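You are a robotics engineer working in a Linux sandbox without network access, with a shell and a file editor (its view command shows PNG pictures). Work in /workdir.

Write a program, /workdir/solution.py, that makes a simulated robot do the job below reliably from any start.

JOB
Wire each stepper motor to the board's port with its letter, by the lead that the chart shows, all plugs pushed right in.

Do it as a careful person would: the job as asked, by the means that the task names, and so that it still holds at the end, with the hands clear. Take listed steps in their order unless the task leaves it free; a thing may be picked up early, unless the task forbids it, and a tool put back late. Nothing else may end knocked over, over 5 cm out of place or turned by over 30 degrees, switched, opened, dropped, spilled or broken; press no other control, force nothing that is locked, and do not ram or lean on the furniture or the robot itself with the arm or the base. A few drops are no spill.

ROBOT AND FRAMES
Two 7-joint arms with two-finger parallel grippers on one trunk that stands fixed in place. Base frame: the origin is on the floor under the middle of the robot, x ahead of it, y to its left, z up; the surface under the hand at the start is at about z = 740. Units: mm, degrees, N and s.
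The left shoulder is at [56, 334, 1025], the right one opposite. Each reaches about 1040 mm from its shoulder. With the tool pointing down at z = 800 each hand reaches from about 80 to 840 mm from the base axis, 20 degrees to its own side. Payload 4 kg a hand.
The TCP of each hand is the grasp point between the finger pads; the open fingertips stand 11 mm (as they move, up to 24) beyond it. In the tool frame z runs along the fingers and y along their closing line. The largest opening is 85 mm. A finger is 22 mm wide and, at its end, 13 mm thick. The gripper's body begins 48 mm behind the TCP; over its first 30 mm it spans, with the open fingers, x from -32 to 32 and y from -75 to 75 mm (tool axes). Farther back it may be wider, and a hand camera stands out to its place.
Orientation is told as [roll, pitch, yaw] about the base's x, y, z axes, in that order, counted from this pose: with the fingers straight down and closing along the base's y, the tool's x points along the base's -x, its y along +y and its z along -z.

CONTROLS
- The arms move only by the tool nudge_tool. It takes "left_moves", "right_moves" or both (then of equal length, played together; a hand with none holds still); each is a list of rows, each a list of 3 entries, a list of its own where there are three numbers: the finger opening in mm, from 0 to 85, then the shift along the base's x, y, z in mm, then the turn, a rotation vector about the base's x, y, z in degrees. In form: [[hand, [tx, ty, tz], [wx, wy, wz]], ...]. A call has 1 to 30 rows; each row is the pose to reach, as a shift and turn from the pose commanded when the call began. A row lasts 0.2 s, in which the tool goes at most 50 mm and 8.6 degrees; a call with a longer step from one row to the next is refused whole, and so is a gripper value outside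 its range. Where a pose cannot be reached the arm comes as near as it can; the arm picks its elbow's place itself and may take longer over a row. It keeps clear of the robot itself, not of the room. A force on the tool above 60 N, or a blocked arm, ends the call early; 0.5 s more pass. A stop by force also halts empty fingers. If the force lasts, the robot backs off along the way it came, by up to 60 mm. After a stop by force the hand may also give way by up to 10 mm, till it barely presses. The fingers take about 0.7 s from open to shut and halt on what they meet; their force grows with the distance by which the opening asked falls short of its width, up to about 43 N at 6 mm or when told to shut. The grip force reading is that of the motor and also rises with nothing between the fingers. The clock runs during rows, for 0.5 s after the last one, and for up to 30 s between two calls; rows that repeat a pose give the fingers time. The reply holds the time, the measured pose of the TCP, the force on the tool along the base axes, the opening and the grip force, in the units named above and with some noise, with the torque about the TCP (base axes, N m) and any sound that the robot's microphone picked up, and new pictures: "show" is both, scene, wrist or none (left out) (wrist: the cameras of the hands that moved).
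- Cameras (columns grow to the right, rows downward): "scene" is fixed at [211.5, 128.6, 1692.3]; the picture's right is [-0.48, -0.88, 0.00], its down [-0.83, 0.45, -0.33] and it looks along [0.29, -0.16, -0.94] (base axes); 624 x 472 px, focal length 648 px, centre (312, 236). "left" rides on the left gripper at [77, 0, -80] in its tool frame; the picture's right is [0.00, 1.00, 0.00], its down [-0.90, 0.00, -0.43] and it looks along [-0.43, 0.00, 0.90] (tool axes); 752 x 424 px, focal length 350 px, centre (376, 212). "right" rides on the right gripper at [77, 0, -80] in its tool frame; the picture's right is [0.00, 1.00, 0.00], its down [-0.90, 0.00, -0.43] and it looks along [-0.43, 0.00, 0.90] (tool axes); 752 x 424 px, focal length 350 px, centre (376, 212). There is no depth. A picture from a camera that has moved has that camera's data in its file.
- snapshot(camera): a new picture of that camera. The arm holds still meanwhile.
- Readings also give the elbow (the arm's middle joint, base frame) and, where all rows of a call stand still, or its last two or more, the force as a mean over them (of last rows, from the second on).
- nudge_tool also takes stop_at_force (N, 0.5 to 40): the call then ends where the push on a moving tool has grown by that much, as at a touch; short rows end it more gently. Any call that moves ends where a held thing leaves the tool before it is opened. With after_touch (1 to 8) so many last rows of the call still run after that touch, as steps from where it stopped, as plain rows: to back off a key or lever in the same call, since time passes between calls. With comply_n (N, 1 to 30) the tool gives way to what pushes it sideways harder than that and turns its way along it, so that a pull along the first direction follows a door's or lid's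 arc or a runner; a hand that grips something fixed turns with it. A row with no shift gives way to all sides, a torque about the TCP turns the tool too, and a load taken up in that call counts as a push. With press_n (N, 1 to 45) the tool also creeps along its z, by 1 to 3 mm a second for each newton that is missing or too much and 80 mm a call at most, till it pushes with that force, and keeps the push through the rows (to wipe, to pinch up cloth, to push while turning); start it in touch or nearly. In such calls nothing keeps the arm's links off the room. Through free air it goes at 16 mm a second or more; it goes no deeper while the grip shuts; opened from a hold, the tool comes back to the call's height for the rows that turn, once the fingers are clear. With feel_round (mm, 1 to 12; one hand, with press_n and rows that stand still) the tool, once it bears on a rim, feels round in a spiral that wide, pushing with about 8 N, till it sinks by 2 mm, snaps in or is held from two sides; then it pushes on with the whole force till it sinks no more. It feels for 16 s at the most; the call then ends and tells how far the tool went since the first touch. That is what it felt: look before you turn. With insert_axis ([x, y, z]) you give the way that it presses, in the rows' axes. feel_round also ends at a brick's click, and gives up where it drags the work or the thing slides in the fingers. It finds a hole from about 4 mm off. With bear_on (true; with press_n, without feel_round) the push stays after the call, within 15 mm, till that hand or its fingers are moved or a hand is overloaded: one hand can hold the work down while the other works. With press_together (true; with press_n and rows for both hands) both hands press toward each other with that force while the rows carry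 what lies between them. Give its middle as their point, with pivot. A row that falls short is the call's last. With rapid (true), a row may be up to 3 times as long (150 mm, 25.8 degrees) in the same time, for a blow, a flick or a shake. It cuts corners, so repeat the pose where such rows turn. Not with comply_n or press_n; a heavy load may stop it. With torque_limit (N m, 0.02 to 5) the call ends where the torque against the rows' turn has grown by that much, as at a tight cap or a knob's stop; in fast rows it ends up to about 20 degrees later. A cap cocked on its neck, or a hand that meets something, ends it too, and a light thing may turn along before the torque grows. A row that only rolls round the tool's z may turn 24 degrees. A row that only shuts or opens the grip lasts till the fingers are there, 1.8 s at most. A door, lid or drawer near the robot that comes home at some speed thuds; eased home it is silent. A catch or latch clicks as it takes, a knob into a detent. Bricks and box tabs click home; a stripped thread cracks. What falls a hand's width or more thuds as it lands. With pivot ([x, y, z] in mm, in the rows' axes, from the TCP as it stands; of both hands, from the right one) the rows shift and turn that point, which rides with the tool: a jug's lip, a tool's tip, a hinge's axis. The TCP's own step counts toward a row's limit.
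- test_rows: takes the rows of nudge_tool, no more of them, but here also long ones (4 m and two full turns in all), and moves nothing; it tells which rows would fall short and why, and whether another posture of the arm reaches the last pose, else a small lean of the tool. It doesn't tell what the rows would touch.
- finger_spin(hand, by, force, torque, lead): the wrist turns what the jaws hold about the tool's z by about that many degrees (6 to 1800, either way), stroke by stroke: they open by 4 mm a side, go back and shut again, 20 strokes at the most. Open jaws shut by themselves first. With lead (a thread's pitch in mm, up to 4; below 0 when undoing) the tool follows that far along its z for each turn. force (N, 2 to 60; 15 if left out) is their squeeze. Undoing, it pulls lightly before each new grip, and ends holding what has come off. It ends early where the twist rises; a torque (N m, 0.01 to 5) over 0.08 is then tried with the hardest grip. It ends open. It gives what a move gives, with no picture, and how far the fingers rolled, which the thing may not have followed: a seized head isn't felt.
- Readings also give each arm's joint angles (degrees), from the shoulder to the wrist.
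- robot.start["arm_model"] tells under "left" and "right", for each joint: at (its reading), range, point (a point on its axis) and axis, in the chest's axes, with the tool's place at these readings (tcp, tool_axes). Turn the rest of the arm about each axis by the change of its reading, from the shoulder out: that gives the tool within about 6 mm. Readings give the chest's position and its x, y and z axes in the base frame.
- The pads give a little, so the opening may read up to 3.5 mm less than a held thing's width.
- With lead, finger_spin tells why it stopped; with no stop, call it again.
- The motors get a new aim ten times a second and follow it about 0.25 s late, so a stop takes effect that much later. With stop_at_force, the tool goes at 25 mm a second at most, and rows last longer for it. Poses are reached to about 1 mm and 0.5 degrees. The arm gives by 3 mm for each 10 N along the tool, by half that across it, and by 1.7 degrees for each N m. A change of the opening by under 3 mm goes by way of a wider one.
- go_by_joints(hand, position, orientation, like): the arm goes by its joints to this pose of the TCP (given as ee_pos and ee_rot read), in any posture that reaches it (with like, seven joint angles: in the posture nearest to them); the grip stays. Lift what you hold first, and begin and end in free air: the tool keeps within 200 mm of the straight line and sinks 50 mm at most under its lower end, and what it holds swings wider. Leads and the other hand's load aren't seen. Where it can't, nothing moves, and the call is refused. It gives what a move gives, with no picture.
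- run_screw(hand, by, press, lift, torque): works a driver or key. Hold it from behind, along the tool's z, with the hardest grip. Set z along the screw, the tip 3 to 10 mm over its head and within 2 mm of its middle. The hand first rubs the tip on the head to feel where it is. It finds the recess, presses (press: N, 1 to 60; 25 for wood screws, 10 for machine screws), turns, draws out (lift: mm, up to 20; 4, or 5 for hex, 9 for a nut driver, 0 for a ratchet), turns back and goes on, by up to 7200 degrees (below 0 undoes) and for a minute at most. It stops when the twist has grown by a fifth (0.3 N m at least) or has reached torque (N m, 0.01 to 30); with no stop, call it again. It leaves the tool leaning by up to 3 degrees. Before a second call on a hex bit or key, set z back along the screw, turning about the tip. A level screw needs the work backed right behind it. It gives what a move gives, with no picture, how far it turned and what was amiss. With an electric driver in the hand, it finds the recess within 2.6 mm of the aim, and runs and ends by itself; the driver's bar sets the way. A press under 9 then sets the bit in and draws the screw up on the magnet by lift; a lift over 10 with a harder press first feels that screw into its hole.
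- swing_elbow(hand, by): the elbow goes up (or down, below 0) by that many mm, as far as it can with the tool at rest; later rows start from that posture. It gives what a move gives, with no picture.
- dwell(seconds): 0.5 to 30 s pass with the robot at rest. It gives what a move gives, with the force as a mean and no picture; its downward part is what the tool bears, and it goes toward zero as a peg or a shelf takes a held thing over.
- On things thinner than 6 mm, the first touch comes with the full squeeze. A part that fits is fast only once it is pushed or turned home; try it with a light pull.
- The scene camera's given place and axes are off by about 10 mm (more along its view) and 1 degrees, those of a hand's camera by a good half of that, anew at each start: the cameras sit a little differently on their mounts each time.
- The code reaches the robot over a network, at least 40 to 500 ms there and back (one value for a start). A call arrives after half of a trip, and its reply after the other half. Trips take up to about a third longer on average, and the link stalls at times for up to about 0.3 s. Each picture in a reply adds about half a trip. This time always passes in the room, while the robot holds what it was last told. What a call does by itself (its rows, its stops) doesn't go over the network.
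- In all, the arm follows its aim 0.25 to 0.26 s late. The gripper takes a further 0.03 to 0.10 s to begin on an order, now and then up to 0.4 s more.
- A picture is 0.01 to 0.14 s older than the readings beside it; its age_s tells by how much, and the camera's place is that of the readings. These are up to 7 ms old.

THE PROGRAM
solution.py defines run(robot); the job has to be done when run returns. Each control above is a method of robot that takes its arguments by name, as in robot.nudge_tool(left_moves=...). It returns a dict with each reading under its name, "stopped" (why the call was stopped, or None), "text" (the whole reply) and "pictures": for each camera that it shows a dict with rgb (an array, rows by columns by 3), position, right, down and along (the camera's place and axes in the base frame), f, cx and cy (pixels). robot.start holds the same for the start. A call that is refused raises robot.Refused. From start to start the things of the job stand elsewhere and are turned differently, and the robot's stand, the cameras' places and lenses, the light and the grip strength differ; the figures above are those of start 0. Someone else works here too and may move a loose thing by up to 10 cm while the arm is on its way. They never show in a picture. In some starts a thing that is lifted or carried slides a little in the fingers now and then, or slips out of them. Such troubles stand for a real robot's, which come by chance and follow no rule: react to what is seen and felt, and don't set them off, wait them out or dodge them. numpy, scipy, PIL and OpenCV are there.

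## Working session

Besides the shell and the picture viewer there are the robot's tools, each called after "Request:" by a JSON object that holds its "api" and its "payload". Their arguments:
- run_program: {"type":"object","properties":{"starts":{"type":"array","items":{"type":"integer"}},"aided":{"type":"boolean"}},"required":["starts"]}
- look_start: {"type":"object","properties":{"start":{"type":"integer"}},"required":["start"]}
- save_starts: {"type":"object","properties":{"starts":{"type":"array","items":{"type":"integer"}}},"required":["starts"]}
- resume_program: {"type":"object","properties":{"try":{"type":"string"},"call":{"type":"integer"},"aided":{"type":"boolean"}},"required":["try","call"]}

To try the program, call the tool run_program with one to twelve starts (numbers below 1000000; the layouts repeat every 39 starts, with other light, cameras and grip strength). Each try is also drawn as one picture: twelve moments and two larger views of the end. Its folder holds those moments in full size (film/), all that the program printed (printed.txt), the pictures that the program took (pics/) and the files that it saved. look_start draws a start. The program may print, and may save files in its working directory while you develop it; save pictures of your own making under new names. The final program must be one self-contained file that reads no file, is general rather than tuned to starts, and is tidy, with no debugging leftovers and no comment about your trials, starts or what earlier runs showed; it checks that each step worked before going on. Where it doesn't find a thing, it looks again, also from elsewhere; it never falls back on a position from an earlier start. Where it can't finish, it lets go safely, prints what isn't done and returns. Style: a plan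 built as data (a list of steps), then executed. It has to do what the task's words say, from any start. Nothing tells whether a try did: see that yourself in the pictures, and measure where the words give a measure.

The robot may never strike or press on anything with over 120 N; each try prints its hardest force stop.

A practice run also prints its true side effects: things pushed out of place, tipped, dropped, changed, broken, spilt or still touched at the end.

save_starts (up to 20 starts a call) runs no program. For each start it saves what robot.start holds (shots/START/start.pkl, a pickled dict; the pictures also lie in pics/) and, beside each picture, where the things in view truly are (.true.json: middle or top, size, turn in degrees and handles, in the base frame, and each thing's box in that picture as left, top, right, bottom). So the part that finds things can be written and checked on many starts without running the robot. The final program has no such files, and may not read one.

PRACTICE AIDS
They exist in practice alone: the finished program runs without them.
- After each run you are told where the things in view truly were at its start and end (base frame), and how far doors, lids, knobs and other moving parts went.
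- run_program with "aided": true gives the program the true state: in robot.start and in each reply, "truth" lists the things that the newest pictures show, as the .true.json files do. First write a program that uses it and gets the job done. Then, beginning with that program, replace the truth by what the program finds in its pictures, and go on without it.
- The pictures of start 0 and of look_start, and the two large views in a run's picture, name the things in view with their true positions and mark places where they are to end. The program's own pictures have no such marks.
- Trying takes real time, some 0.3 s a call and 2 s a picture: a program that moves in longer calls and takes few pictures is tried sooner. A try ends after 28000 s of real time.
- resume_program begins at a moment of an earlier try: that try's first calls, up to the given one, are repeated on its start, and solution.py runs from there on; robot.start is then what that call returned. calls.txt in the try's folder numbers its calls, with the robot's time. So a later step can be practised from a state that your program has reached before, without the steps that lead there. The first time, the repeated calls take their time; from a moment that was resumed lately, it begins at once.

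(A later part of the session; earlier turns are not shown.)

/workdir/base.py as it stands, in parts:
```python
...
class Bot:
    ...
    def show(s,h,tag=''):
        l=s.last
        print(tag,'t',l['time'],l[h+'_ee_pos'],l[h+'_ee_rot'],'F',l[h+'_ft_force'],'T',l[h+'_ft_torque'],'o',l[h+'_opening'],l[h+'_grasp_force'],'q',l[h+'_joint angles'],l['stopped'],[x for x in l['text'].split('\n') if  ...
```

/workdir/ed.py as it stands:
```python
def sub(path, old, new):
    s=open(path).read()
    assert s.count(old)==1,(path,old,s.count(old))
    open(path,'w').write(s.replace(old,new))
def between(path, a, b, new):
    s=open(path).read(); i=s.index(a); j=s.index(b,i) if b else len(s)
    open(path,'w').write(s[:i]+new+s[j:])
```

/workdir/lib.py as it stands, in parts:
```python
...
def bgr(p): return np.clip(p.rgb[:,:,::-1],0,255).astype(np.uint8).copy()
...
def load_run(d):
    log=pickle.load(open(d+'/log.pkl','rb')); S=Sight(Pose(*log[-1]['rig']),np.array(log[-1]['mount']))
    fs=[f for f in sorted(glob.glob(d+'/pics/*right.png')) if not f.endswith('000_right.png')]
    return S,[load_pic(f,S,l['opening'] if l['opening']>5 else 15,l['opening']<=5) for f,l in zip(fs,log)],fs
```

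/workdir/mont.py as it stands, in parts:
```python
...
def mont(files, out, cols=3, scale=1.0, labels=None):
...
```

Request:
{"api": "run_program", "payload": {"starts": [18,6,16,17,20,21,24,32,35,36], "aided": true}}

```text
start 18: the program ran to its end; ended at 374 s after 150 calls; force stops 0; side effects: none; picture: runs/012_start18/film.png
truly, at the start (base frame, mm): green motor lead middle [526.0, -106.0, 746.0]; green plug middle [399.0, 24.0, 747.0], turned -135.0 degrees; green plug middle [655.0, -235.0, 746.0], turned 43.0 degrees; red motor lead middle [392.0, -1.0, 743.0]; red plug middle [280.0, 143.0, 746.0], turned 43.0 degrees; red plug middle [478.0, -160.0, 746.0], turned -157.0 degrees; yellow motor lead middle [549.0, -111.0, 747.0]; yellow plug middle [454.0, 46.0, 747.0], turned -45.0 degrees; yellow plug middle [651.0, -262.0, 748.0], turned -50.0 degrees; blue motor lead middle [478.0, -43.0, 745.0]; blue plug middle [391.0, 116.0, 746.0], turned 26.0 degrees; blue plug middle [593.0, -183.0, 751.0], turned -133.0 degrees; printed robot hand middle [818.0, -272.0, 818.0], turned -45.0 degrees; wiring chart middle [759.0, 212.0, 873.0], turned -46.0 degrees
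truly, at the end (base frame, mm): green motor lead middle [569.0, -74.0, 771.0]; green plug middle [553.0, 55.0, 780.0], turned 135.0 degrees; green plug middle [704.0, -95.0, 780.0], turned 135.0 degrees; red motor lead middle [432.0, 44.0, 762.0]; red plug middle [477.0, 131.0, 780.0], turned -45.0 degrees; red plug middle [528.0, 81.0, 780.0], turned -45.0 degrees; yellow motor lead middle [558.0, -78.0, 765.0]; yellow plug middle [604.0, 4.0, 780.0], turned 135.0 degrees; yellow plug middle [655.0, -46.0, 780.0], turned 135.0 degrees; blue motor lead middle [445.0, 51.0, 763.0]; blue plug middle [428.0, 181.0, 780.0], turned -45.0 degrees; blue plug middle [579.0, 30.0, 780.0], turned -45.0 degrees; wiring chart middle [759.0, 212.0, 873.0], turned -46.0 degrees
All eight plugs are right in.

start 6: the program ran to its end; ended at 428 s after 172 calls; force stops 0; side effects: wh yellow lead a on the floor; wh yellow lead b on the floor; picture: runs/012_start6/film.png
truly, at the start (base frame, mm): green motor lead middle [401.0, -76.0, 743.0]; green plug middle [282.0, 63.0, 746.0], turned 40.0 degrees; green plug middle [518.0, -215.0, 746.0], turned -140.0 degrees; red motor lead middle [478.0, 62.0, 743.0]; red plug middle [333.0, 173.0, 746.0], turned 53.0 degrees; red plug middle [624.0, -48.0, 746.0], turned -127.0 degrees; yellow motor lead middle [676.0, -71.0, 743.0]; yellow plug middle [542.0, 51.0, 746.0], turned 40.0 degrees; yellow plug middle [831.0, -165.0, 746.0], turned -114.0 degrees; blue motor lead middle [554.0, -54.0, 743.0]; blue plug middle [395.0, 37.0, 746.0], turned 61.0 degrees; blue plug middle [713.0, -143.0, 746.0], turned -120.0 degrees; wiring chart middle [755.0, 209.0, 873.0], turned -43.0 degrees
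truly, at the end (base frame, mm): green motor lead middle [574.0, -80.0, 769.0]; green plug middle [553.0, 55.0, 780.0], turned -45.0 degrees; green plug middle [704.0, -95.0, 780.0], turned -45.0 degrees; red motor lead middle [432.0, 45.0, 761.0]; red plug middle [477.0, 131.0, 780.0], turned -45.0 degrees; red plug middle [528.0, 81.0, 780.0], turned -45.0 degrees; yellow motor lead middle [290.0, -135.0, 4.0]; yellow plug middle [261.0, -289.0, 7.0], turned 11.0 degrees; blue motor lead middle [444.0, 50.0, 768.0]; blue plug middle [428.0, 181.0, 780.0], turned -45.0 degrees; blue plug middle [579.0, 30.0, 780.0], turned -45.0 degrees; wiring chart middle [755.0, 209.0, 873.0], turned -43.0 degrees; printed robot hand middle [818.0, -272.0, 818.0], turned -45.0 degrees
truly, parts that move: little finger link turns from 0 (shut) to 95 (open) degrees: 85 at the start, 85 to 85 on the way, 85 at the end; little finger tip turns from 0 (shut) to 95 (open) degrees: 85 at the start, 85 to 85 on the way, 85 at the end
connect[2]: the fingers shut to 0.1 mm
Not done: the yellow plug in motor E, the yellow plug in port E

start 16: the program ran to its end; ended at 478 s after 169 calls; force stops 0; side effects: none; picture: runs/012_start16/film.png
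truly, at the start (base frame, mm): green motor lead middle [277.0, -199.0, 743.0]; green plug middle [278.0, -16.0, 746.0], turned 0.0 degrees; green plug middle [275.0, -381.0, 746.0], turned 180.0 degrees; red motor lead middle [326.0, -372.0, 743.0]; red plug middle [311.0, -190.0, 746.0], turned 5.0 degrees; red plug middle [343.0, -553.0, 746.0], turned -175.0 degrees; yellow motor lead middle [466.0, -263.0, 743.0]; yellow plug middle [464.0, -81.0, 746.0], turned 0.0 degrees; yellow plug middle [467.0, -446.0, 746.0], turned -180.0 degrees; blue motor lead middle [400.0, -354.0, 743.0]; blue plug middle [357.0, -176.0, 746.0], turned 14.0 degrees; blue plug middle [443.0, -531.0, 746.0], turned -166.0 degrees; printed robot hand middle [436.0, -671.0, 818.0], turned -90.0 degrees; wiring chart middle [722.0, -239.0, 873.0], turned -92.0 degrees
truly, at the end (base frame, mm): green motor lead middle [400.0, -356.0, 762.0]; green plug middle [480.0, -252.0, 780.0], turned -90.0 degrees; green plug middle [480.0, -465.0, 781.0], turned -91.0 degrees; red motor lead middle [386.0, -175.0, 762.0]; red plug middle [480.0, -145.0, 780.0], turned -90.0 degrees; red plug middle [480.0, -216.0, 780.0], turned -90.0 degrees; yellow motor lead middle [396.0, -329.0, 758.0]; yellow plug middle [466.0, -197.0, 746.0], turned -42.0 degrees; yellow plug middle [480.0, -395.0, 780.0], turned -90.0 degrees; blue motor lead middle [401.0, -178.0, 760.0]; blue plug middle [481.0, -75.0, 780.0], turned -90.0 degrees; blue plug middle [480.0, -288.0, 780.0], turned -90.0 degrees; wiring chart middle [722.0, -239.0, 873.0], turned -92.0 degrees
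truly, parts that move: little finger link turns from 0 (shut) to 95 (open) degrees: 85 at the start, 85 to 85 on the way, 85 at the end; little finger tip turns from 0 (shut) to 95 (open) degrees: 85 at the start, 85 to 85 on the way, 85 at the end
lay_free[6]: the fingers shut to 0.0 mm
lay_free[6]: the fingers shut to 0.1 mm
Not done: the yellow plug in port E

start 17: the program ran to its end; ended at 382 s after 150 calls; force stops 0; side effects: none; picture: runs/012_start17/film.png
truly, at the start (base frame, mm): green motor lead middle [499.0, -142.0, 743.0]; green plug middle [352.0, -35.0, 746.0], turned 54.0 degrees; green plug middle [647.0, -250.0, 746.0], turned -126.0 degrees; red motor lead middle [416.0, -15.0, 743.0]; red plug middle [292.0, 119.0, 746.0], turned 43.0 degrees; red plug middle [541.0, -148.0, 746.0], turned -137.0 degrees; yellow motor lead middle [479.0, -5.0, 743.0]; yellow plug middle [353.0, 128.0, 746.0], turned 43.0 degrees; yellow plug middle [603.0, -139.0, 746.0], turned -137.0 degrees; blue motor lead middle [589.0, -20.0, 743.0]; blue plug middle [458.0, 106.0, 746.0], turned 46.0 degrees; blue plug middle [722.0, -146.0, 746.0], turned -134.0 degrees; wiring chart middle [765.0, 191.0, 873.0], turned -49.0 degrees
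truly, at the end (base frame, mm): green motor lead middle [574.0, -80.0, 768.0]; green plug middle [553.0, 56.0, 780.0], turned -45.0 degrees; green plug middle [704.0, -95.0, 780.0], turned -45.0 degrees; red motor lead middle [432.0, 44.0, 762.0]; red plug middle [478.0, 131.0, 780.0], turned -45.0 degrees; red plug middle [528.0, 81.0, 780.0], turned -45.0 degrees; yellow motor lead middle [599.0, -98.0, 762.0]; yellow plug middle [604.0, 4.0, 780.0], turned -45.0 degrees; yellow plug middle [655.0, -46.0, 780.0], turned -45.0 degrees; blue motor lead middle [445.0, 50.0, 762.0]; blue plug middle [428.0, 181.0, 780.0], turned -45.0 degrees; blue plug middle [579.0, 30.0, 780.0], turned -45.0 degrees; wiring chart middle [765.0, 191.0, 873.0], turned -49.0 degrees
truly, parts that move: little finger link turns from 0 (shut) to 95 (open) degrees: 85 at the start, 85 to 85 on the way, 85 at the end; little finger tip turns from 0 (shut) to 95 (open) degrees: 85 at the start, 85 to 85 on the way, 85 at the end
All eight plugs are right in.

start 20: the program ran to its end; ended at 385 s after 163 calls; force stops 0; side effects: none; picture: runs/012_start20/film.png
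truly, at the start (base frame, mm): green motor lead middle [459.0, -120.0, 743.0]; green plug middle [331.0, 10.0, 746.0], turned 44.0 degrees; green plug middle [586.0, -251.0, 746.0], turned -136.0 degrees; red motor lead middle [446.0, -24.0, 743.0]; red plug middle [329.0, 116.0, 746.0], turned 40.0 degrees; red plug middle [565.0, -162.0, 746.0], turned -140.0 degrees; yellow motor lead middle [536.0, -67.0, 743.0]; yellow plug middle [405.0, 59.0, 746.0], turned 46.0 degrees; yellow plug middle [667.0, -195.0, 746.0], turned -134.0 degrees; blue motor lead middle [515.0, 71.0, 743.0]; blue plug middle [387.0, 201.0, 746.0], turned 45.0 degrees; blue plug middle [644.0, -59.0, 746.0], turned -135.0 degrees; wiring chart middle [710.0, 239.0, 873.0], turned -47.0 degrees
truly, at the end (base frame, mm): green motor lead middle [574.0, -79.0, 764.0]; green plug middle [553.0, 56.0, 780.0], turned -45.0 degrees; green plug middle [704.0, -95.0, 780.0], turned -45.0 degrees; red motor lead middle [432.0, 44.0, 761.0]; red plug middle [478.0, 131.0, 780.0], turned -45.0 degrees; red plug middle [528.0, 81.0, 780.0], turned -45.0 degrees; yellow motor lead middle [567.0, -93.0, 762.0]; yellow plug middle [604.0, 4.0, 780.0], turned -45.0 degrees; yellow plug middle [655.0, -46.0, 780.0], turned -45.0 degrees; blue motor lead middle [445.0, 51.0, 761.0]; blue plug middle [428.0, 181.0, 780.0], turned -45.0 degrees; blue plug middle [579.0, 30.0, 780.0], turned -45.0 degrees; wiring chart middle [710.0, 239.0, 873.0], turned -47.0 degrees
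truly, parts that move: little finger link turns from 0 (shut) to 95 (open) degrees: 85 at the start, 85 to 85 on the way, 85 at the end; little finger tip turns from 0 (shut) to 95 (open) degrees: 85 at the start, 85 to 85 on the way, 85 at the end
All eight plugs are right in.

start 21: the program ran to its end; ended at 309 s after 125 calls; force stops 0; side effects: none; picture: runs/012_start21/film.png
truly, at the start (base frame, mm): green motor lead middle [507.0, -15.0, 744.0]; green plug middle [345.0, 60.0, 747.0], turned 75.0 degrees; green plug middle [653.0, -123.0, 746.0], turned -130.0 degrees; red motor lead middle [427.0, 58.0, 743.0]; red plug middle [324.0, 209.0, 746.0], turned 39.0 degrees; red plug middle [534.0, -90.0, 746.0], turned -140.0 degrees; yellow motor lead middle [636.0, 85.0, 743.0]; yellow plug middle [511.0, 218.0, 746.0], turned 43.0 degrees; yellow plug middle [761.0, -48.0, 746.0], turned -137.0 degrees; blue motor lead middle [559.0, 112.0, 743.0]; blue plug middle [434.0, 245.0, 746.0], turned 43.0 degrees; blue plug middle [685.0, -20.0, 746.0], turned -137.0 degrees
truly, at the end (base frame, mm): green motor lead middle [609.0, 26.0, 769.0]; green plug middle [589.0, 161.0, 780.0], turned -45.0 degrees; green plug middle [739.0, 11.0, 780.0], turned -45.0 degrees; red motor lead middle [467.0, 150.0, 762.0]; red plug middle [513.0, 237.0, 780.0], turned -45.0 degrees; red plug middle [563.0, 187.0, 780.0], turned -45.0 degrees; yellow motor lead middle [584.0, 48.0, 764.0]; yellow plug middle [638.0, 111.0, 781.0], turned -48.0 degrees; yellow plug middle [690.0, 60.0, 780.0], turned -45.0 degrees; blue motor lead middle [484.0, 154.0, 760.0]; blue plug middle [463.0, 287.0, 780.0], turned -45.0 degrees; blue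 plug middle [614.0, 136.0, 780.0], turned -45.0 degrees; wiring chart middle [789.0, 288.0, 873.0], turned -47.0 degrees
truly, parts that move: little finger link turns from 0 (shut) to 95 (open) degrees: 85 at the start, 85 to 85 on the way, 85 at the end; little finger tip turns from 0 (shut) to 95 (open) degrees: 85 at the start, 85 to 85 on the way, 85 at the end
All eight plugs are right in.

start 24: the program ran to its end; ended at 339 s after 124 calls; force stops 0; side effects: none; picture: runs/012_start24/film.png
truly, at the start (base frame, mm): green motor lead middle [538.0, -139.0, 743.0]; green plug middle [375.0, -57.0, 747.0], turned 68.0 degrees; green plug middle [696.0, -230.0, 746.0], turned -120.0 degrees; red motor lead middle [447.0, -108.0, 743.0]; red plug middle [333.0, 34.0, 746.0], turned 42.0 degrees; red plug middle [560.0, -252.0, 746.0], turned -142.0 degrees; yellow motor lead middle [635.0, -31.0, 743.0]; yellow plug middle [495.0, 85.0, 746.0], turned 49.0 degrees; yellow plug middle [769.0, -156.0, 746.0], turned -136.0 degrees; blue motor lead middle [506.0, 31.0, 743.0]; blue plug middle [356.0, 135.0, 746.0], turned 56.0 degrees; blue plug middle [656.0, -73.0, 746.0], turned -125.0 degrees; printed robot hand middle [818.0, -272.0, 818.0], turned -45.0 degrees
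truly, at the end (base frame, mm): green motor lead middle [574.0, -80.0, 767.0]; green plug middle [553.0, 55.0, 780.0], turned -45.0 degrees; green plug middle [704.0, -95.0, 780.0], turned -45.0 degrees; red motor lead middle [431.0, 43.0, 761.0]; red plug middle [478.0, 131.0, 780.0], turned -45.0 degrees; red plug middle [526.0, 79.0, 780.0], turned -45.0 degrees; yellow motor lead middle [549.0, -59.0, 762.0]; yellow plug middle [604.0, 5.0, 780.0], turned -46.0 degrees; yellow plug middle [654.0, -46.0, 779.0], turned -45.0 degrees; blue motor lead middle [450.0, 48.0, 759.0]; blue plug middle [428.0, 181.0, 780.0], turned -45.0 degrees; blue plug middle [579.0, 30.0, 780.0], turned -45.0 degrees; wiring chart middle [775.0, 186.0, 873.0], turned -48.0 degrees
truly, parts that move: little finger link turns from 0 (shut) to 95 (open) degrees: 85 at the start, 85 to 85 on the way, 85 at the end; little finger tip turns from 0 (shut) to 95 (open) degrees: 85 at the start, 85 to 85 on the way, 85 at the end
All eight plugs are right in.

start 32: the program ran to its end; ended at 674 s after 256 calls; force stops 0; side effects: none; picture: runs/012_start32/film.png
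truly, at the start (base frame, mm): green motor lead middle [516.0, -106.0, 743.0]; green plug middle [361.0, -13.0, 746.0], turned 53.0 degrees; green plug middle [685.0, -152.0, 746.0], turned -91.0 degrees; red motor lead middle [550.0, -127.0, 745.0]; red plug middle [444.0, 13.0, 746.0], turned 24.0 degrees; red plug middle [697.0, -231.0, 746.0], turned -119.0 degrees; yellow motor lead middle [633.0, -33.0, 743.0]; yellow plug middle [491.0, 82.0, 746.0], turned 51.0 degrees; yellow plug middle [775.0, -148.0, 746.0], turned -129.0 degrees; blue motor lead middle [476.0, 65.0, 743.0]; blue plug middle [338.0, 184.0, 746.0], turned 49.0 degrees; blue plug middle [615.0, -54.0, 746.0], turned -131.0 degrees; wiring chart middle [715.0, 222.0, 873.0], turned -47.0 degrees; printed robot hand middle [818.0, -272.0, 818.0], turned -45.0 degrees
truly, at the end (base frame, mm): green motor lead middle [564.0, -65.0, 766.0]; green plug middle [553.0, 55.0, 780.0], turned -45.0 degrees; green plug middle [704.0, -95.0, 780.0], turned -46.0 degrees; red motor lead middle [509.0, -9.0, 762.0]; red plug middle [445.0, 66.0, 748.0], turned -149.0 degrees; red plug middle [528.0, 81.0, 780.0], turned -45.0 degrees; yellow motor lead middle [543.0, -50.0, 764.0]; yellow plug middle [604.0, 5.0, 780.0], turned -45.0 degrees; yellow plug middle [654.0, -46.0, 780.0], turned -46.0 degrees; blue motor lead middle [443.0, 52.0, 761.0]; blue plug middle [428.0, 181.0, 780.0], turned -45.0 degrees; blue plug middle [578.0, 30.0, 780.0], turned -48.0 degrees; wiring chart middle [715.0, 222.0, 873.0], turned -47.0 degrees
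truly, parts that move: little finger link turns from 0 (shut) to 95 (open) degrees: 85 at the start, 85 to 85 on the way, 85 at the end; little finger tip turns from 0 (shut) to 95 (open) degrees: 85 at the start, 85 to 85 on the way, 85 at the end
connect[4]: the fingers shut to 0.0 mm
connect[1]: the red plug is no longer where it lay
connect[1]: the red plug is no longer where it lay
connect[1]: the red plug is no longer where it lay
lay_free[1]: the red plug is no longer where it lay
lay_free[1]: the red plug is no longer where it lay
Not done: the red plug in motor X

start 35: the program ran to its end; ended at 379 s after 158 calls; force stops 0; side effects: none; picture: runs/012_start35/film.png
truly, at the start (base frame, mm): green motor lead middle [432.0, -181.0, 743.0]; green plug middle [306.0, -49.0, 746.0], turned 44.0 degrees; green plug middle [557.0, -313.0, 746.0], turned -136.0 degrees; red motor lead middle [578.0, -143.0, 744.0]; red plug middle [509.0, 24.0, 747.0], turned 17.0 degrees; red plug middle [670.0, -300.0, 746.0], turned -147.0 degrees; yellow motor lead middle [464.0, -19.0, 743.0]; yellow plug middle [358.0, 128.0, 746.0], turned 41.0 degrees; yellow plug middle [568.0, -169.0, 746.0], turned -142.0 degrees; blue motor lead middle [517.0, -68.0, 744.0]; blue plug middle [348.0, -21.0, 747.0], turned 93.0 degrees; blue plug middle [655.0, -180.0, 746.0], turned -139.0 degrees; wiring chart middle [716.0, 158.0, 873.0], turned -45.0 degrees
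truly, at the end (base frame, mm): green motor lead middle [574.0, -150.0, 768.0]; green plug middle [553.0, -15.0, 780.0], turned -45.0 degrees; green plug middle [704.0, -166.0, 780.0], turned -45.0 degrees; red motor lead middle [438.0, -16.0, 760.0]; red plug middle [477.0, 61.0, 780.0], turned -45.0 degrees; red plug middle [528.0, 10.0, 780.0], turned -45.0 degrees; yellow motor lead middle [548.0, -87.0, 771.0]; yellow plug middle [604.0, -66.0, 780.0], turned -46.0 degrees; yellow plug middle [652.0, -116.0, 781.0], turned -53.0 degrees; blue motor lead middle [450.0, -20.0, 759.0]; blue plug middle [428.0, 110.0, 780.0], turned -45.0 degrees; blue plug middle [579.0, -41.0, 780.0], turned -44.0 degrees; wiring chart middle [716.0, 158.0, 873.0], turned -45.0 degrees
truly, parts that move: little finger link turns from 0 (shut) to 95 (open) degrees: 85 at the start, 85 to 85 on the way, 85 at the end; little finger tip turns from 0 (shut) to 95 (open) degrees: 85 at the start, 85 to 85 on the way, 85 at the end
connect[2]: the red plug is no longer where it lay
All eight plugs are right in.

start 36: the program ran to its end; ended at 521 s after 190 calls; force stops 0; side effects: none; picture: runs/012_start36/film.png
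truly, at the start (base frame, mm): green motor lead middle [541.0, -204.0, 743.0]; green plug middle [419.0, -69.0, 746.0], turned 42.0 degrees; green plug middle [663.0, -340.0, 746.0], turned -138.0 degrees; red motor lead middle [510.0, -95.0, 743.0]; red plug middle [383.0, 36.0, 746.0], turned 44.0 degrees; red plug middle [638.0, -225.0, 746.0], turned -136.0 degrees; yellow motor lead middle [603.0, -112.0, 743.0]; yellow plug middle [451.0, -10.0, 746.0], turned 56.0 degrees; yellow plug middle [753.0, -215.0, 746.0], turned -124.0 degrees; blue motor lead middle [572.0, 10.0, 743.0]; blue plug middle [439.0, 135.0, 746.0], turned 47.0 degrees; blue plug middle [706.0, -114.0, 746.0], turned -133.0 degrees; wiring chart middle [757.0, 198.0, 873.0], turned -44.0 degrees; printed robot hand middle [854.0, -308.0, 818.0], turned -45.0 degrees
truly, at the end (base frame, mm): green motor lead middle [609.0, -115.0, 767.0]; green plug middle [589.0, 20.0, 780.0], turned -45.0 degrees; green plug middle [739.0, -131.0, 780.0], turned -45.0 degrees; red motor lead middle [468.0, 8.0, 762.0]; red plug middle [513.0, 96.0, 780.0], turned -45.0 degrees; red plug middle [563.0, 45.0, 780.0], turned -45.0 degrees; yellow motor lead middle [603.0, -128.0, 763.0]; yellow plug middle [640.0, -31.0, 780.0], turned -45.0 degrees; yellow plug middle [690.0, -81.0, 780.0], turned -44.0 degrees; blue motor lead middle [480.0, 15.0, 763.0]; blue plug middle [463.0, 145.0, 780.0], turned -45.0 degrees; blue plug middle [614.0, -5.0, 780.0], turned -45.0 degrees; wiring chart middle [757.0, 198.0, 873.0], turned -44.0 degrees
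truly, parts that move: little finger link turns from 0 (shut) to 95 (open) degrees: 85 at the start, 85 to 85 on the way, 85 at the end; little finger tip turns from 0 (shut) to 95 (open) degrees: 85 at the start, 85 to 85 on the way, 85 at the end
lay_free[4]: the fingers shut to 0.0 mm
lay_free[4]: the fingers shut to 0.0 mm
connect[0]: the fingers shut to 0.0 mm
connect[0]: the fingers shut to 0.1 mm
All eight plugs are right in.
```

```bash
cd /workdir
cat > show.sh <<'EOF'
#!/bin/bash
# compact log view: show.sh RUN [width]; good connects are shortened
grep -v "^STEP survey" $1/log.txt | grep -E "^(STEP (lay|conn|drag)|SETBACK|grasp|closer|in hand|pushed|felt|move|NOTE)|heard: (pop|thud|[^s])|out of reach|PIC" | sed -E 's/np.float64//g; s/np.int64//g' | python3 -c "
import sys,re
out=[];pic=''
for l in sys.stdin:
    l=l.strip()
    m=re.search(r'PIC(\d+)',l)
    if m: pic=m.group(1)
    if l.startswith('t') and re.match(r't\d',l):
        h=re.search(r\"(heard: [^']*|out of reach)\",l)
        if h and out and h.group(1)!='heard: snap': out[-1].append('!'+h.group(1))
        continue
    if l.startswith('STEP'): out.append([l[5:].replace(' (','').replace(',)','')+' @'+pic]); continue
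    if out: out[-1].append(re.sub(r'\.\d\b','',l.replace(', ',',').replace('heard: ','')) if l.startswith(('grasp','move')) else l.replace(', ',',').replace('heard: ',''))
for o in out:
    s=' | '.join(o)
    if o[0].startswith('conn') and 'snap' in s and not any(k in s for k in ('felt','SETBACK','!','NOTE')):
        g=[x for x in o if x.startswith('grasp')][0]; s=o[0]+' ok '+g[6:]
    elif len(o)==1: continue
    print(s[:int('${2:-300}')])
"
EOF
for s in 6 16; do echo "== $s"; ./show.sh runs/012_start$s; done
```

```text
== 6
lay_free6 @8 | move [178,-124,27] y22 l15 r0 | grasp yellow [298,15,26] y22 l15 r0 18 12 3.14 | closer cable yellow [0.  0.  0.  0.  0.2 0.9 1.  1.  1.  1.  1.  1.  0.8 0.2 0.  0.  0. ]
lay_free5 @12 | move [229,-229,25] y131 l-0 r0 | grasp yellow [189,-109,24] y131 l-0 r0 18 76 3.61 | closer cable yellow [0.  0.  0.  0.  0.1 0.3 0.9 1.  1.  1.  1.  1.  1.  0.8 0.3 0.  0. ] | NOTE doubtful ['yellow'] | NOTE doubtful ['yellow'] | NOTE doubtful ['yellow']
lay_free5 @19 | move [-44,-101,36] y131 l-0 r-60 | grasp yellow [49,-49,29] y131 l-0 r0 24 0 0.84 | closer yellow 1.76 [ 3.7 89.3] [0.95 0.87 0.76 0.25 0.79 0.96 0.94] ([47.6,-46.5,7.3],[88.5,-0.3,131.5]) | NOTE doubtful ['yellow'] | NOTE doubtful ['yellow'] | NOTE doubtful ['yellow']
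connect1 @26 | grasp red [-248,-84,26] y-172 l8 r0 24 0 0.17 | closer red 1.76 [2.8 3.7] [0.99 0.99 1.   0.   1.   0.99 0.94] ([-254.7,-85.0,6.8],[-3.1,-0.9,-171.9]) | in hand ([-0.4,0.0,-0.1],[-0.7,-1.3,0.0]) [0.88] [-3.1  0.  20.8] | pushed ([-125.0,-11.8,40.3],[0.1,0.5,90.2]) ['snap'] | NOTE doub
connect2 @34 | grasp red [121,-52,32] y-2 l-0 r9 24 0 4.87 | closer red 1.76 [2.1 7.2] [0.99 0.98 1.   0.99 0.99 0.   1.  ] ([125.4,-48.9,6.9],[2.1,0.4,-2.6]) | SETBACK the fingers shut to 0.1 mm | NOTE doubtful ['yellow'] | NOTE doubtful ['yellow'] | NOTE doubtful ['yellow']
connect2 @41 | grasp red [111,-36,30] y10 l24 r9 24 0 6.23 | closer red 1.52 [2.  7.5] [0.97 0.98 1.   0.   0.99 0.95 0.86] ([124.5,-29.4,6.6],[3.0,0.4,10.5]) | in hand ([0.6,0.0,0.5],[-1.5,-0.6,0.0]) [0.9] [-5.2  0.  27.8] | !heard: thud, thud | pushed ([-54.3,-11.0,38.8],[-0.0,0.9,89.7]) ['snap'] 
connect0 @49 | grasp blue [-112,-189,29] y-160 l-0 r0 24 0 1.21 | closer blue 1.76 [2.2 7.6] [0.91 0.95 0.97 0.   0.   0.   0.87] ([-115.3,-190.6,6.7],[-1.9,-0.1,-160.3]) | in hand ([-0.5,0.0,-0.1],[-1.0,-1.5,0.0]) [0.84] [-2.4  0.  24.1] | pushed ([-195.0,-12.1,40.4],[0.2,0.7,90.4]) ['snap'] | NOTE
connect4 @57 | grasp blue [79,-115,26] y19 l8 r0 24 0 0.17 | closer blue 1.76 [1.4 8.7] [1.   0.98 0.98 1.   1.   0.   0.98] ([85.9,-113.3,6.5],[1.3,-0.1,19.5]) | in hand ([0.0,0.0,0.0],[0.4,-1.2,-0.0]) [0.91] [-5.1  0.  21.6] | pushed ([18.5,-11.9,40.1],[0.1,0.6,90.3]) ['snap'] | NOTE doubtful ['ye
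connect7 @65 | grasp green [142,-228,26] y-3 l8 r-0 24 0 0.17 | closer green 1.75 [2.8 3.6] [0.81 1.   1.   0.   0.   0.   0.86] ([148.8,-228.6,7.0],[-0.1,0.3,-3.4]) | in hand ([-0.2,-0.0,-0.1],[-0.1,-1.3,-0.0]) [0.84] [-2.8 -0.  21.5] | pushed ([195.5,-12.2,40.2],[0.2,0.6,90.3]) ['snap'] | NOTE dou
connect3 @73 | grasp green [-62,-204,26] y-168 l8 r0 24 0 0.17 | closer green 1.76 [1. 9.] [1.   0.99 0.92 0.   0.   0.   0.97] ([-68.9,-206.1,6.6],[-1.2,0.7,-167.9]) | in hand ([0.0,0.0,0.0],[-0.3,-1.4,0.0]) [0.85] [-3.9  0.  21.8] | pushed ([-17.5,-11.9,40.4],[-0.2,0.9,90.2]) ['snap'] | NOTE doubt
== 16
lay_free6 @8 | move [-265,-175,31] y-179 l-0 r-16 | grasp yellow [-185,-35,30] y-179 l-0 r-16 24 0 6.34 | closer yellow 1.76 [2.2 5.6] [0.96 0.98 0.95 0.86] ([-189.7,-27.5,5.5],[-3.8,-1.1,179.9]) | SETBACK the fingers shut to 0.0 mm
lay_free6 @12 | move [-266,-170,32] y176 l-0 r-22 | grasp yellow [-186,-30,31] y176 l-0 r-22 24 0 8.78 | closer yellow 1.76 [1.4 5.7] [0.97 0.96 0.92 0.75] ([-190.0,-19.6,5.9],[-2.3,-1.3,177.0]) | SETBACK the fingers shut to 0.1 mm
connect0 @16 ok blue [-87,-134,26] y-167 l8 r0 24 0 0.17
connect4 @21 ok blue [70,-124,26] y21 l8 r-0 24 0 0.17
connect1 @26 ok red [-74,-181,26] y-175 l8 r0 24 0 0.17
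connect2 @31 ok red [145,-170,26] y-2 l8 r-0 24 0 0.17
connect7 @36 ok green [108,-213,28] y-0 l-0 r-9 24 0 3.47
connect3 @41 ok green [-57,-217,28] y-167 l-0 r9 24 0 3.17
lay_free6 @46 | move [128,-73,32] y1 l10 r16 | grasp yellow [168,-33,31] y1 l10 r16 20 0 7.32 | closer yellow 1.75 [2.2 4.6] [0.95 0.92 0.98 0.92] ([175.9,-25.5,6.4],[3.9,-0.8,0.7])
lay_free5 @50 | move [233,-225,26] y5 l-0 r0 | grasp yellow [133,-65,25] y5 l-0 r0 24 0 0.83 | closer yellow 1.76 [1.  4.4] [0.96 0.99 0.94 0.92] ([136.4,-64.7,6.2],[4.2,-1.2,4.1])
lay_free5 @54 | move [247,-232,27] y161 l15 r0 | grasp yellow [207,-212,26] y161 l15 r0 18 28 3.56 | closer cable yellow [0.  0.  0.  0.1 1.  1.  1.  1.  1.  1.  1.  0.8 0.2 0.  0.  0.  0. ]
connect6 @58 ok yellow [281,-244,26] y-21 l8 r-0 24 0 0.17
```

```bash
cd /workdir && for s in 32 36 24; do echo "== $s"; ./show.sh runs/012_start$s 230 | sed -E 's/closer cable [a-z]+ \[[^]]*\]//; s/\[[01]\.[0-9 .]+\] \(/(/'; done
```

```text
== 32
connect6 @8 ok yellow [272,-1,27] y6 l16 r0 24 0 0.85
connect5 @13 ok yellow [-108,-25,34] y150 l16 r-9 24 0 5.88
connect0 @18 ok blue [-254,-73,26] y-176 l8 r0 24 0 0.17
connect4 @23 | grasp blue [85,-57,32] y30 l-0 r9 24 0 5.01 | closer blue 1.76 [1.  9.2] ([86.0,-52.9,7.0],[2.5,-0.6,30.5]) | SETBACK the fingers shut to 0.0 mm
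lay_free4 @27 | move [-102,-131,25] y21 l-0 r0 | grasp blue [-2,-91,24] y21 l-0 r0 18 76 3.74 | 
connect4 @31 ok blue [-7,-110,26] y41 l8 r-0 24 0 0.17
connect7 @36 ok green [218,-69,26] y44 l8 r-0 24 0 0.17
connect3 @41 ok green [-77,-190,26] y-164 l8 r0 24 0 0.17
connect1 @46 | grasp red [-234,-263,27] y-15 l8 r0 24 0 0.17 | closer red 0.78 [ 4.  90.1] ([-226.7,-264.6,5.5],[-0.8,-1.6,-9.1]) | SETBACK the red plug is no longer where it lay
connect1 @50 | grasp red [-374,-89,35] y5 l8 r-0 24 0 0.17 | closer red 0.51 [ 8.3 66.3] ([-368.6,-90.6,14.5],[1.1,2.4,3.7]) | SETBACK the red plug is no longer where it lay
connect1 @54 | grasp red [-362,-94,55] y0 l8 r0 24 0 0.17 | closer red 0.73 [ 4.5 48. ] ([-356.6,-94.9,36.0],[0.0,0.0,0.0]) | SETBACK the red plug is no longer where it lay
lay_free1 @58 | move [-275,-84,35] y-8 l-0 r0 | grasp red [-375,-84,34] y-8 l-0 r0 24 0 0.83 | closer red 0.77 [ 8.8 55. ] ([-371.9,-85.2,16.0],[0.0,0.0,-8.0]) | SETBACK the red plug is no longer where it lay
lay_free1 @62 | move [-271,-107,39] y-4 l-0 r0 | grasp red [-371,-87,38] y-4 l-0 r0 24 0 0.83 | closer red 0.48 [  6.5 107.9] ([-368.3,-88.0,20.2],[0.6,0.2,-4.3]) | SETBACK the red plug is no longer where it 
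connect2 @66 ok red [297,-105,26] y1 l8 r0 24 0 0.17
lay_free1 @71 | NOTE out of reach [-74.2,-81.5,31.5] y-17.7 l22.0 r0.0 | NOTE out of reach [-73.4,-81.7,29.5] y-17.7 l22.0 r0.0 | NOTE out of reach [-74.2,-81.5,31.5] y-17.7 l22.0 r0.0 | NOTE out of reach [-73.4,-81.7,29.5] y-17.7
lay_free1 @75 | move [-102,-70,30] y169 l-0 r0 | grasp red [-82,-90,29] y169 l-0 r0 20 0 2.62 | closer red 1.76 [ 2.3 87.3] ([-85.8,-89.6,7.5],[88.2,-1.0,169.2])
lay_free1 @79 | move [-87,-93,36] y159 l-0 r-60 | grasp red [-80,-76,29] y159 l-0 r0 20 0 1.83 | closer red 1.76 [ 3.3 86.9] ([-84.0,-75.1,7.9],[87.0,-0.4,159.3])
lay_free1 @83 | NOTE out of reach [-86.7,-69.7,29.2] y-24.3 l22.0 r0.0 | NOTE out of reach [-82.6,-71.6,30.6] y-24.3 l10.0 r-0.0 | NOTE out of reach [-86.7,-69.7,29.2] y-24.3 l22.0 r0.0 | NOTE out of reach [-86.7,-69.7,29.2] y-24.
lay_free1 @87 | move [-113,-101,27] y165 l-0 r0 | grasp red [-93,-81,26] y165 l-0 r0 24 0 0.83 | closer red 1.76 [ 2.6 86.8] ([-96.4,-80.9,8.1],[87.8,-0.8,165.5])
lay_free1 @91 | NOTE out of reach [-111.1,-103.4,31.5] y1.7 l22.0 r0.0 | NOTE out of reach [-111.1,-103.4,31.5] y1.7 l22.0 r0.0 | move [-131,-83,32] y1 l22 r0 | grasp red [-111,-103,31] y1 l22 r0 24 0 3.71 | closer red 1.45 [ 4.1 
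== 36
lay_free4 @8 | move [217,-112,34] y2 l-0 r16 | grasp blue [157,-32,33] y2 l-0 r16 24 0 8.03 | closer blue 1.76 [3.2 5.1] ([160.1,-24.8,6.7],[2.0,-1.3,2.4]) | SETBACK the fingers shut to 0.0 mm
lay_free4 @12 | move [217,-110,34] y3 l-0 r16 | grasp blue [157,-30,33] y3 l-0 r16 20 0 9.07 | closer blue 1.76 [2.3 4.4] ([160.3,-23.1,6.2],[1.1,-1.4,2.4]) | SETBACK the fingers shut to 0.0 mm
connect0 @16 | grasp blue [-201,-40,32] y-178 l-0 r-9 24 0 5 | closer blue 1.76 [3.2 5.1] ([-205.0,-36.4,6.6],[-4.0,-0.6,-178.8]) | SETBACK the fingers shut to 0.0 mm
connect0 @20 | grasp blue [-201,-40,32] y-177 l-0 r-9 24 0 4.99 | closer blue 1.76 [3.2 5.2] ([-204.5,-36.5,7.1],[-3.5,-0.4,-178.5]) | SETBACK the fingers shut to 0.1 mm
lay_free0 @24 | move [-150,-99,27] y171 l30 r0 | grasp blue [-110,-39,26] y171 l30 r0 18 60 5.41 | 
connect4 @28 ok blue [106,-38,26] y23 l8 r-0 24 0 0.17
connect0 @33 ok blue [-266,-57,26] y156 l8 r0 24 0 0.17
connect6 @38 ok yellow [258,-63,26] y11 l8 r-0 24 0 0.17
connect7 @43 ok green [283,-213,26] y-2 l8 r0 24 0 0.17
connect3 @48 ok green [-65,-196,26] y-172 l8 r0 24 0 0.17
connect1 @53 ok red [-168,-146,26] y178 l8 r0 24 0 0.17
connect2 @58 ok red [146,-158,26] y3 l8 r0 24 0 0.38
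lay_free5 @63 | move [91,-185,25] y0 l-0 r0 | grasp yellow [-28,-145,24] y0 l-0 r0 18 92 4.25 | 
connect5 @67 ok yellow [-53,-231,26] y176 l8 r0 24 0 0.17
== 24
connect6 @8 ok yellow [277,-9,27] y0 l8 r0 24 0 0.17
connect5 @13 ok yellow [-109,-29,30] y140 l24 r-9 24 0 6.62
connect0 @18 ok blue [-207,-94,26] y-169 l8 r0 24 0 0.17
connect4 @23 ok blue [84,-68,28] y29 l-0 r9 24 0 3.08
connect7 @28 ok green [278,-115,26] y15 l8 r0 24 0 0.17
connect3 @33 ok green [-67,-211,32] y-169 l-0 r-9 24 0 5.08
connect1 @38 ok red [-152,-182,26] y177 l8 r0 24 0 0.17
connect2 @43 ok red [125,-219,26] y-15 l8 r0 24 0 0.17
```

```bash
cd /workdir && cat > v.py <<'EOF'
# v.py run:pic ... -> v/a.png (pictures turned upright)
from lib import *
from mont import mont
import sys
ims=[];labs=[];cache={}
for a in sys.argv[2:]:
    r,ks=a.split(':')
    if r not in cache: cache[r]=load_run('runs/'+r)
    for k in ks.split(','):
        ims.append(bgr(cache[r][1][int(k)])[::-1,::-1].copy()); labs.append(r[4:].replace('start','')+':'+k)
mont(ims,'v/a.png',3 if len(ims)>4 else 2,float(sys.argv[1]),labels=labs)
EOF
python3 v.py 0.68 012_start6:11,14,15,24 012_start16:7,57,62 012_start32:7,-2
```

```text
(no output)
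```

View /workdir/v/a.png

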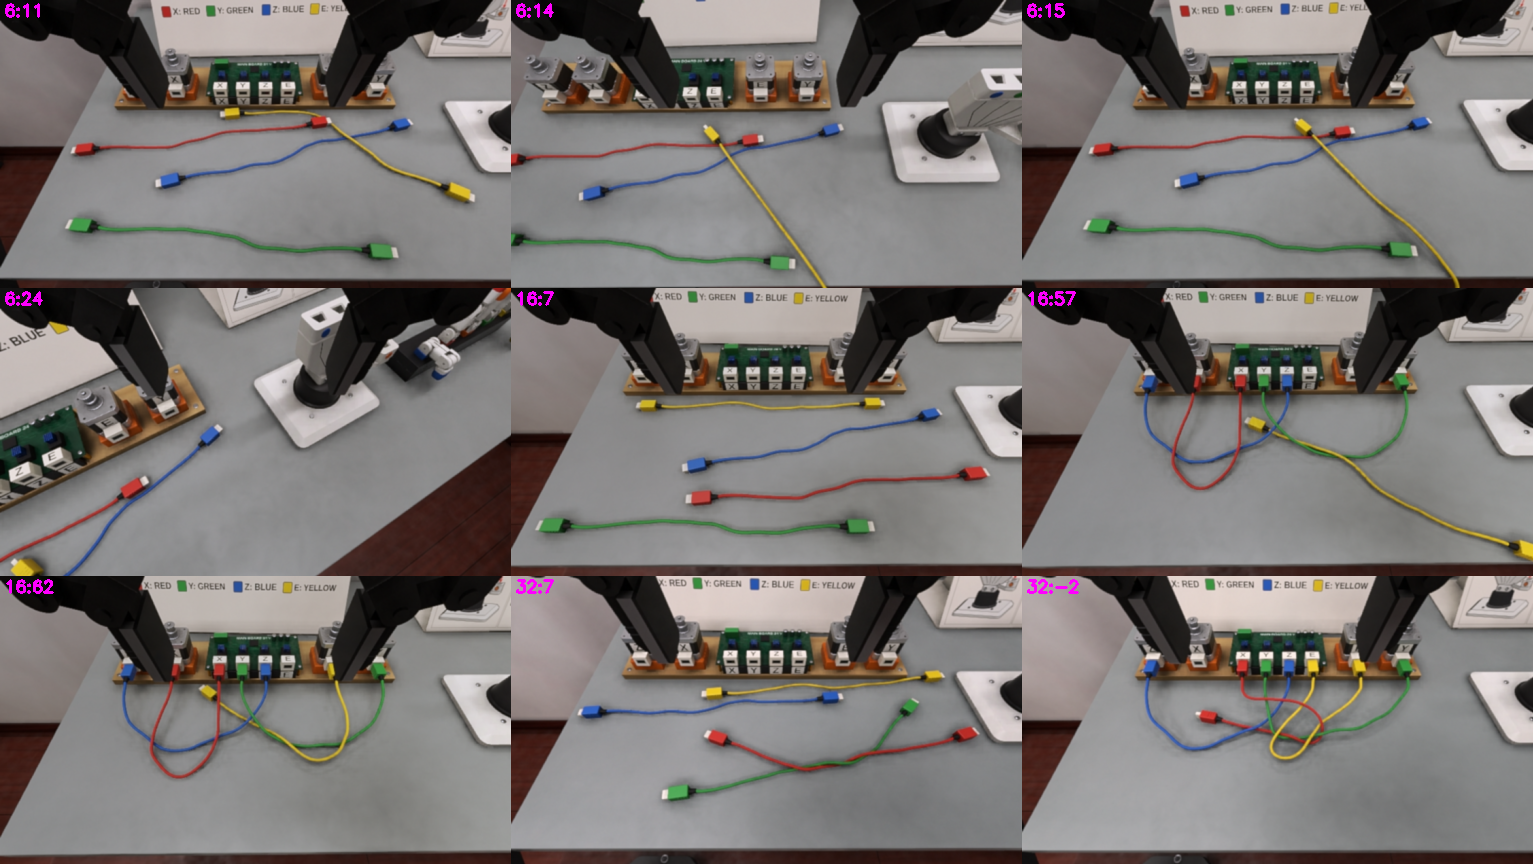

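```bash
cd /workdir && cat > g.py <<'EOF'
import re,glob,sys,numpy as np
rows=[]
for f in sorted(glob.glob('runs/01[0-9]_*/log.txt')+glob.glob('runs/0[2-9][0-9]_*/log.txt')):
    if len(sys.argv)>1 and not re.search(sys.argv[1],f): continue
    L=open(f).read().replace('np.float64','').split('\n')
    for i,l in enumerate(L):
        m=re.match(r'grasp (\w+) \[(.*?)\] y(\S+) l(\S+) r(\S+) (\d+) (\S+) (\S+)',l)
        if not m or float(m.group(7))>0: continue
        if not L[i+2].startswith('closer') or 'SETBACK' in L[i+3]: continue
        P=np.array(eval(re.search(r'\(\[(.*?)\]',L[i+2]).group(1)))
        T=[re.match(r'\s+t\S+ \[(.*?)\] y(\S+) l(\S+) r(\S+) F (\[.*?\]) o (\S+)',x) for x in L[i+4:i+6]]
        if not all(T): continue
        from scipy.spatial.transform import Rotation
        t=T[0]; R=Rotation.from_euler('xyz',(float(t.group(4)),-float(t.group(3)),float(t.group(2))),degrees=True).as_matrix()@np.diag([-1,1,-1.])
        p=np.array(eval(t.group(1))); tip=p+24.3*R[:,2]; q=(P-p)@R
        rows.append((abs(float(m.group(5))),float(m.group(4)),round(tip[2],1),round(p[2]-eval(m.group(2))[2],1),round(q[1]*np.sign(R[2,1]+1e-9),1),round(24.3-q[2],1),float(T[1].group(6)),'STOP' if 'stopped' in L[i+4] else '',f[5:-8],round(P[2],1)))
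print('roll lean tipz dz side depth width')
for r in sorted(rows):
    if r[0]>0 or r[2]>6.5 or not 14<r[6]<16: print(*r)
a=np.array([r[:7] for r in rows]); print(len(rows),'dz',a[:,3].mean(),a[:,3].std(),'side',a[:,4].std())
EOF
python3 g.py
```

```text
roll lean tipz dz side depth width
0.0 -0.0 -0.1 -1.8 -1.3 8.2 12.8  012_start32 8.1
0.0 -0.0 2.2 -0.6 -0.6 5.8 13.2  012_start18 8.0
0.0 -0.0 2.7 0.3 1.0 5.3 13.1  011_start18 8.0
0.0 -0.0 3.8 -1.0 -1.1 4.1 13.1  012_start32 7.9
0.0 -0.0 3.9 -0.9 -0.5 3.4 13.2  012_start6 7.3
0.0 -0.0 5.1 0.3 0.8 2.9 13.3  012_start32 8.0
0.0 -0.0 6.2 1.4 -1.8 1.3 13.0  012_start32 7.5
0.0 8.0 6.9 0.6 -0.2 -1.3 15.3  010_start28 6.1
0.0 8.0 32.8 -1.1 -1.2 4.9 15.4  010_start18 38.3
0.0 10.0 2.9 -0.9 -0.3 4.1 12.6  010_start18 7.4
0.0 10.0 4.6 1.7 0.8 2.3 12.8  010_start18 7.5
0.0 22.0 6.0 -1.0 0.8 3.9 12.8  012_start32 8.7
0.0 22.0 7.8 -1.2 0.5 1.9 13.2  012_start32 8.2
9.0 -0.0 2.7 -1.6 -0.3 3.6 15.9  012_start16 6.2
9.0 -0.0 3.0 -1.3 0.2 3.3 15.0  012_start16 6.3
9.0 -0.0 3.2 -1.1 -0.0 3.1 15.4  012_start24 6.3
9.0 -0.0 5.1 0.8 -1.0 1.9 15.5 STOP 012_start17 6.8
9.0 -0.0 5.5 1.2 2.0 1.4 15.7  010_start14 7.2
9.0 -0.0 8.0 -0.1 -2.0 -1.1 15.6  012_start24 6.6
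9.0 -0.0 9.2 1.1 -0.9 -2.2 0.1  012_start6 6.9
9.0 -0.0 10.2 2.1 -2.3 -2.8 0.1 STOP 012_start36 7.1
9.0 -0.0 10.2 2.1 -1.1 -3.1 0.0  012_start32 7.0
9.0 -0.0 10.3 2.2 -0.8 -3.6 0.0  012_start36 6.6
9.0 8.0 5.4 -0.4 2.4 0.6 16.0  012_start21 7.0
9.0 8.0 5.7 -0.1 1.0 0.2 15.4  010_start9 6.5
9.0 8.0 10.0 0.3 0.7 -3.4 15.1  012_start35 7.3
9.0 8.0 10.5 0.9 0.3 -3.7 15.3  010_start18 7.3
9.0 16.0 6.0 -1.6 -0.0 -1.0 15.6  012_start21 7.0
9.0 16.0 7.3 0.1 -0.2 -1.0 15.5  010_start28 7.1
9.0 16.0 9.5 -1.5 -0.2 -1.6 15.9  010_start6 8.6
9.0 16.0 11.8 0.7 -0.7 -4.2 15.3  012_start32 8.3
9.0 16.0 12.7 1.7 -0.3 -5.3 15.1  010_start12 8.6
9.0 24.0 7.7 -0.8 0.4 -3.4 16.0  012_start6 6.6
9.0 24.0 7.8 -0.7 -0.2 -3.6 15.3  012_start24 6.4
16.0 -0.0 6.0 -0.8 0.6 -0.6 0.0  012_start16 5.5
16.0 -0.0 10.4 0.3 0.7 -4.5 0.0  012_start36 6.2
16.0 -0.0 11.6 1.0 -1.5 -4.6 0.0  012_start36 6.7
16.0 10.0 9.1 -0.1 -1.8 -1.0 14.0  010_start18 7.1
16.0 10.0 9.2 1.1 -1.4 -3.3 15.7  012_start16 6.4
22.0 -0.0 9.6 0.8 -0.3 -3.9 0.1  012_start16 5.9
146 dz -0.08356164383561644 0.9114963910282761 side 1.0260020206456344
```

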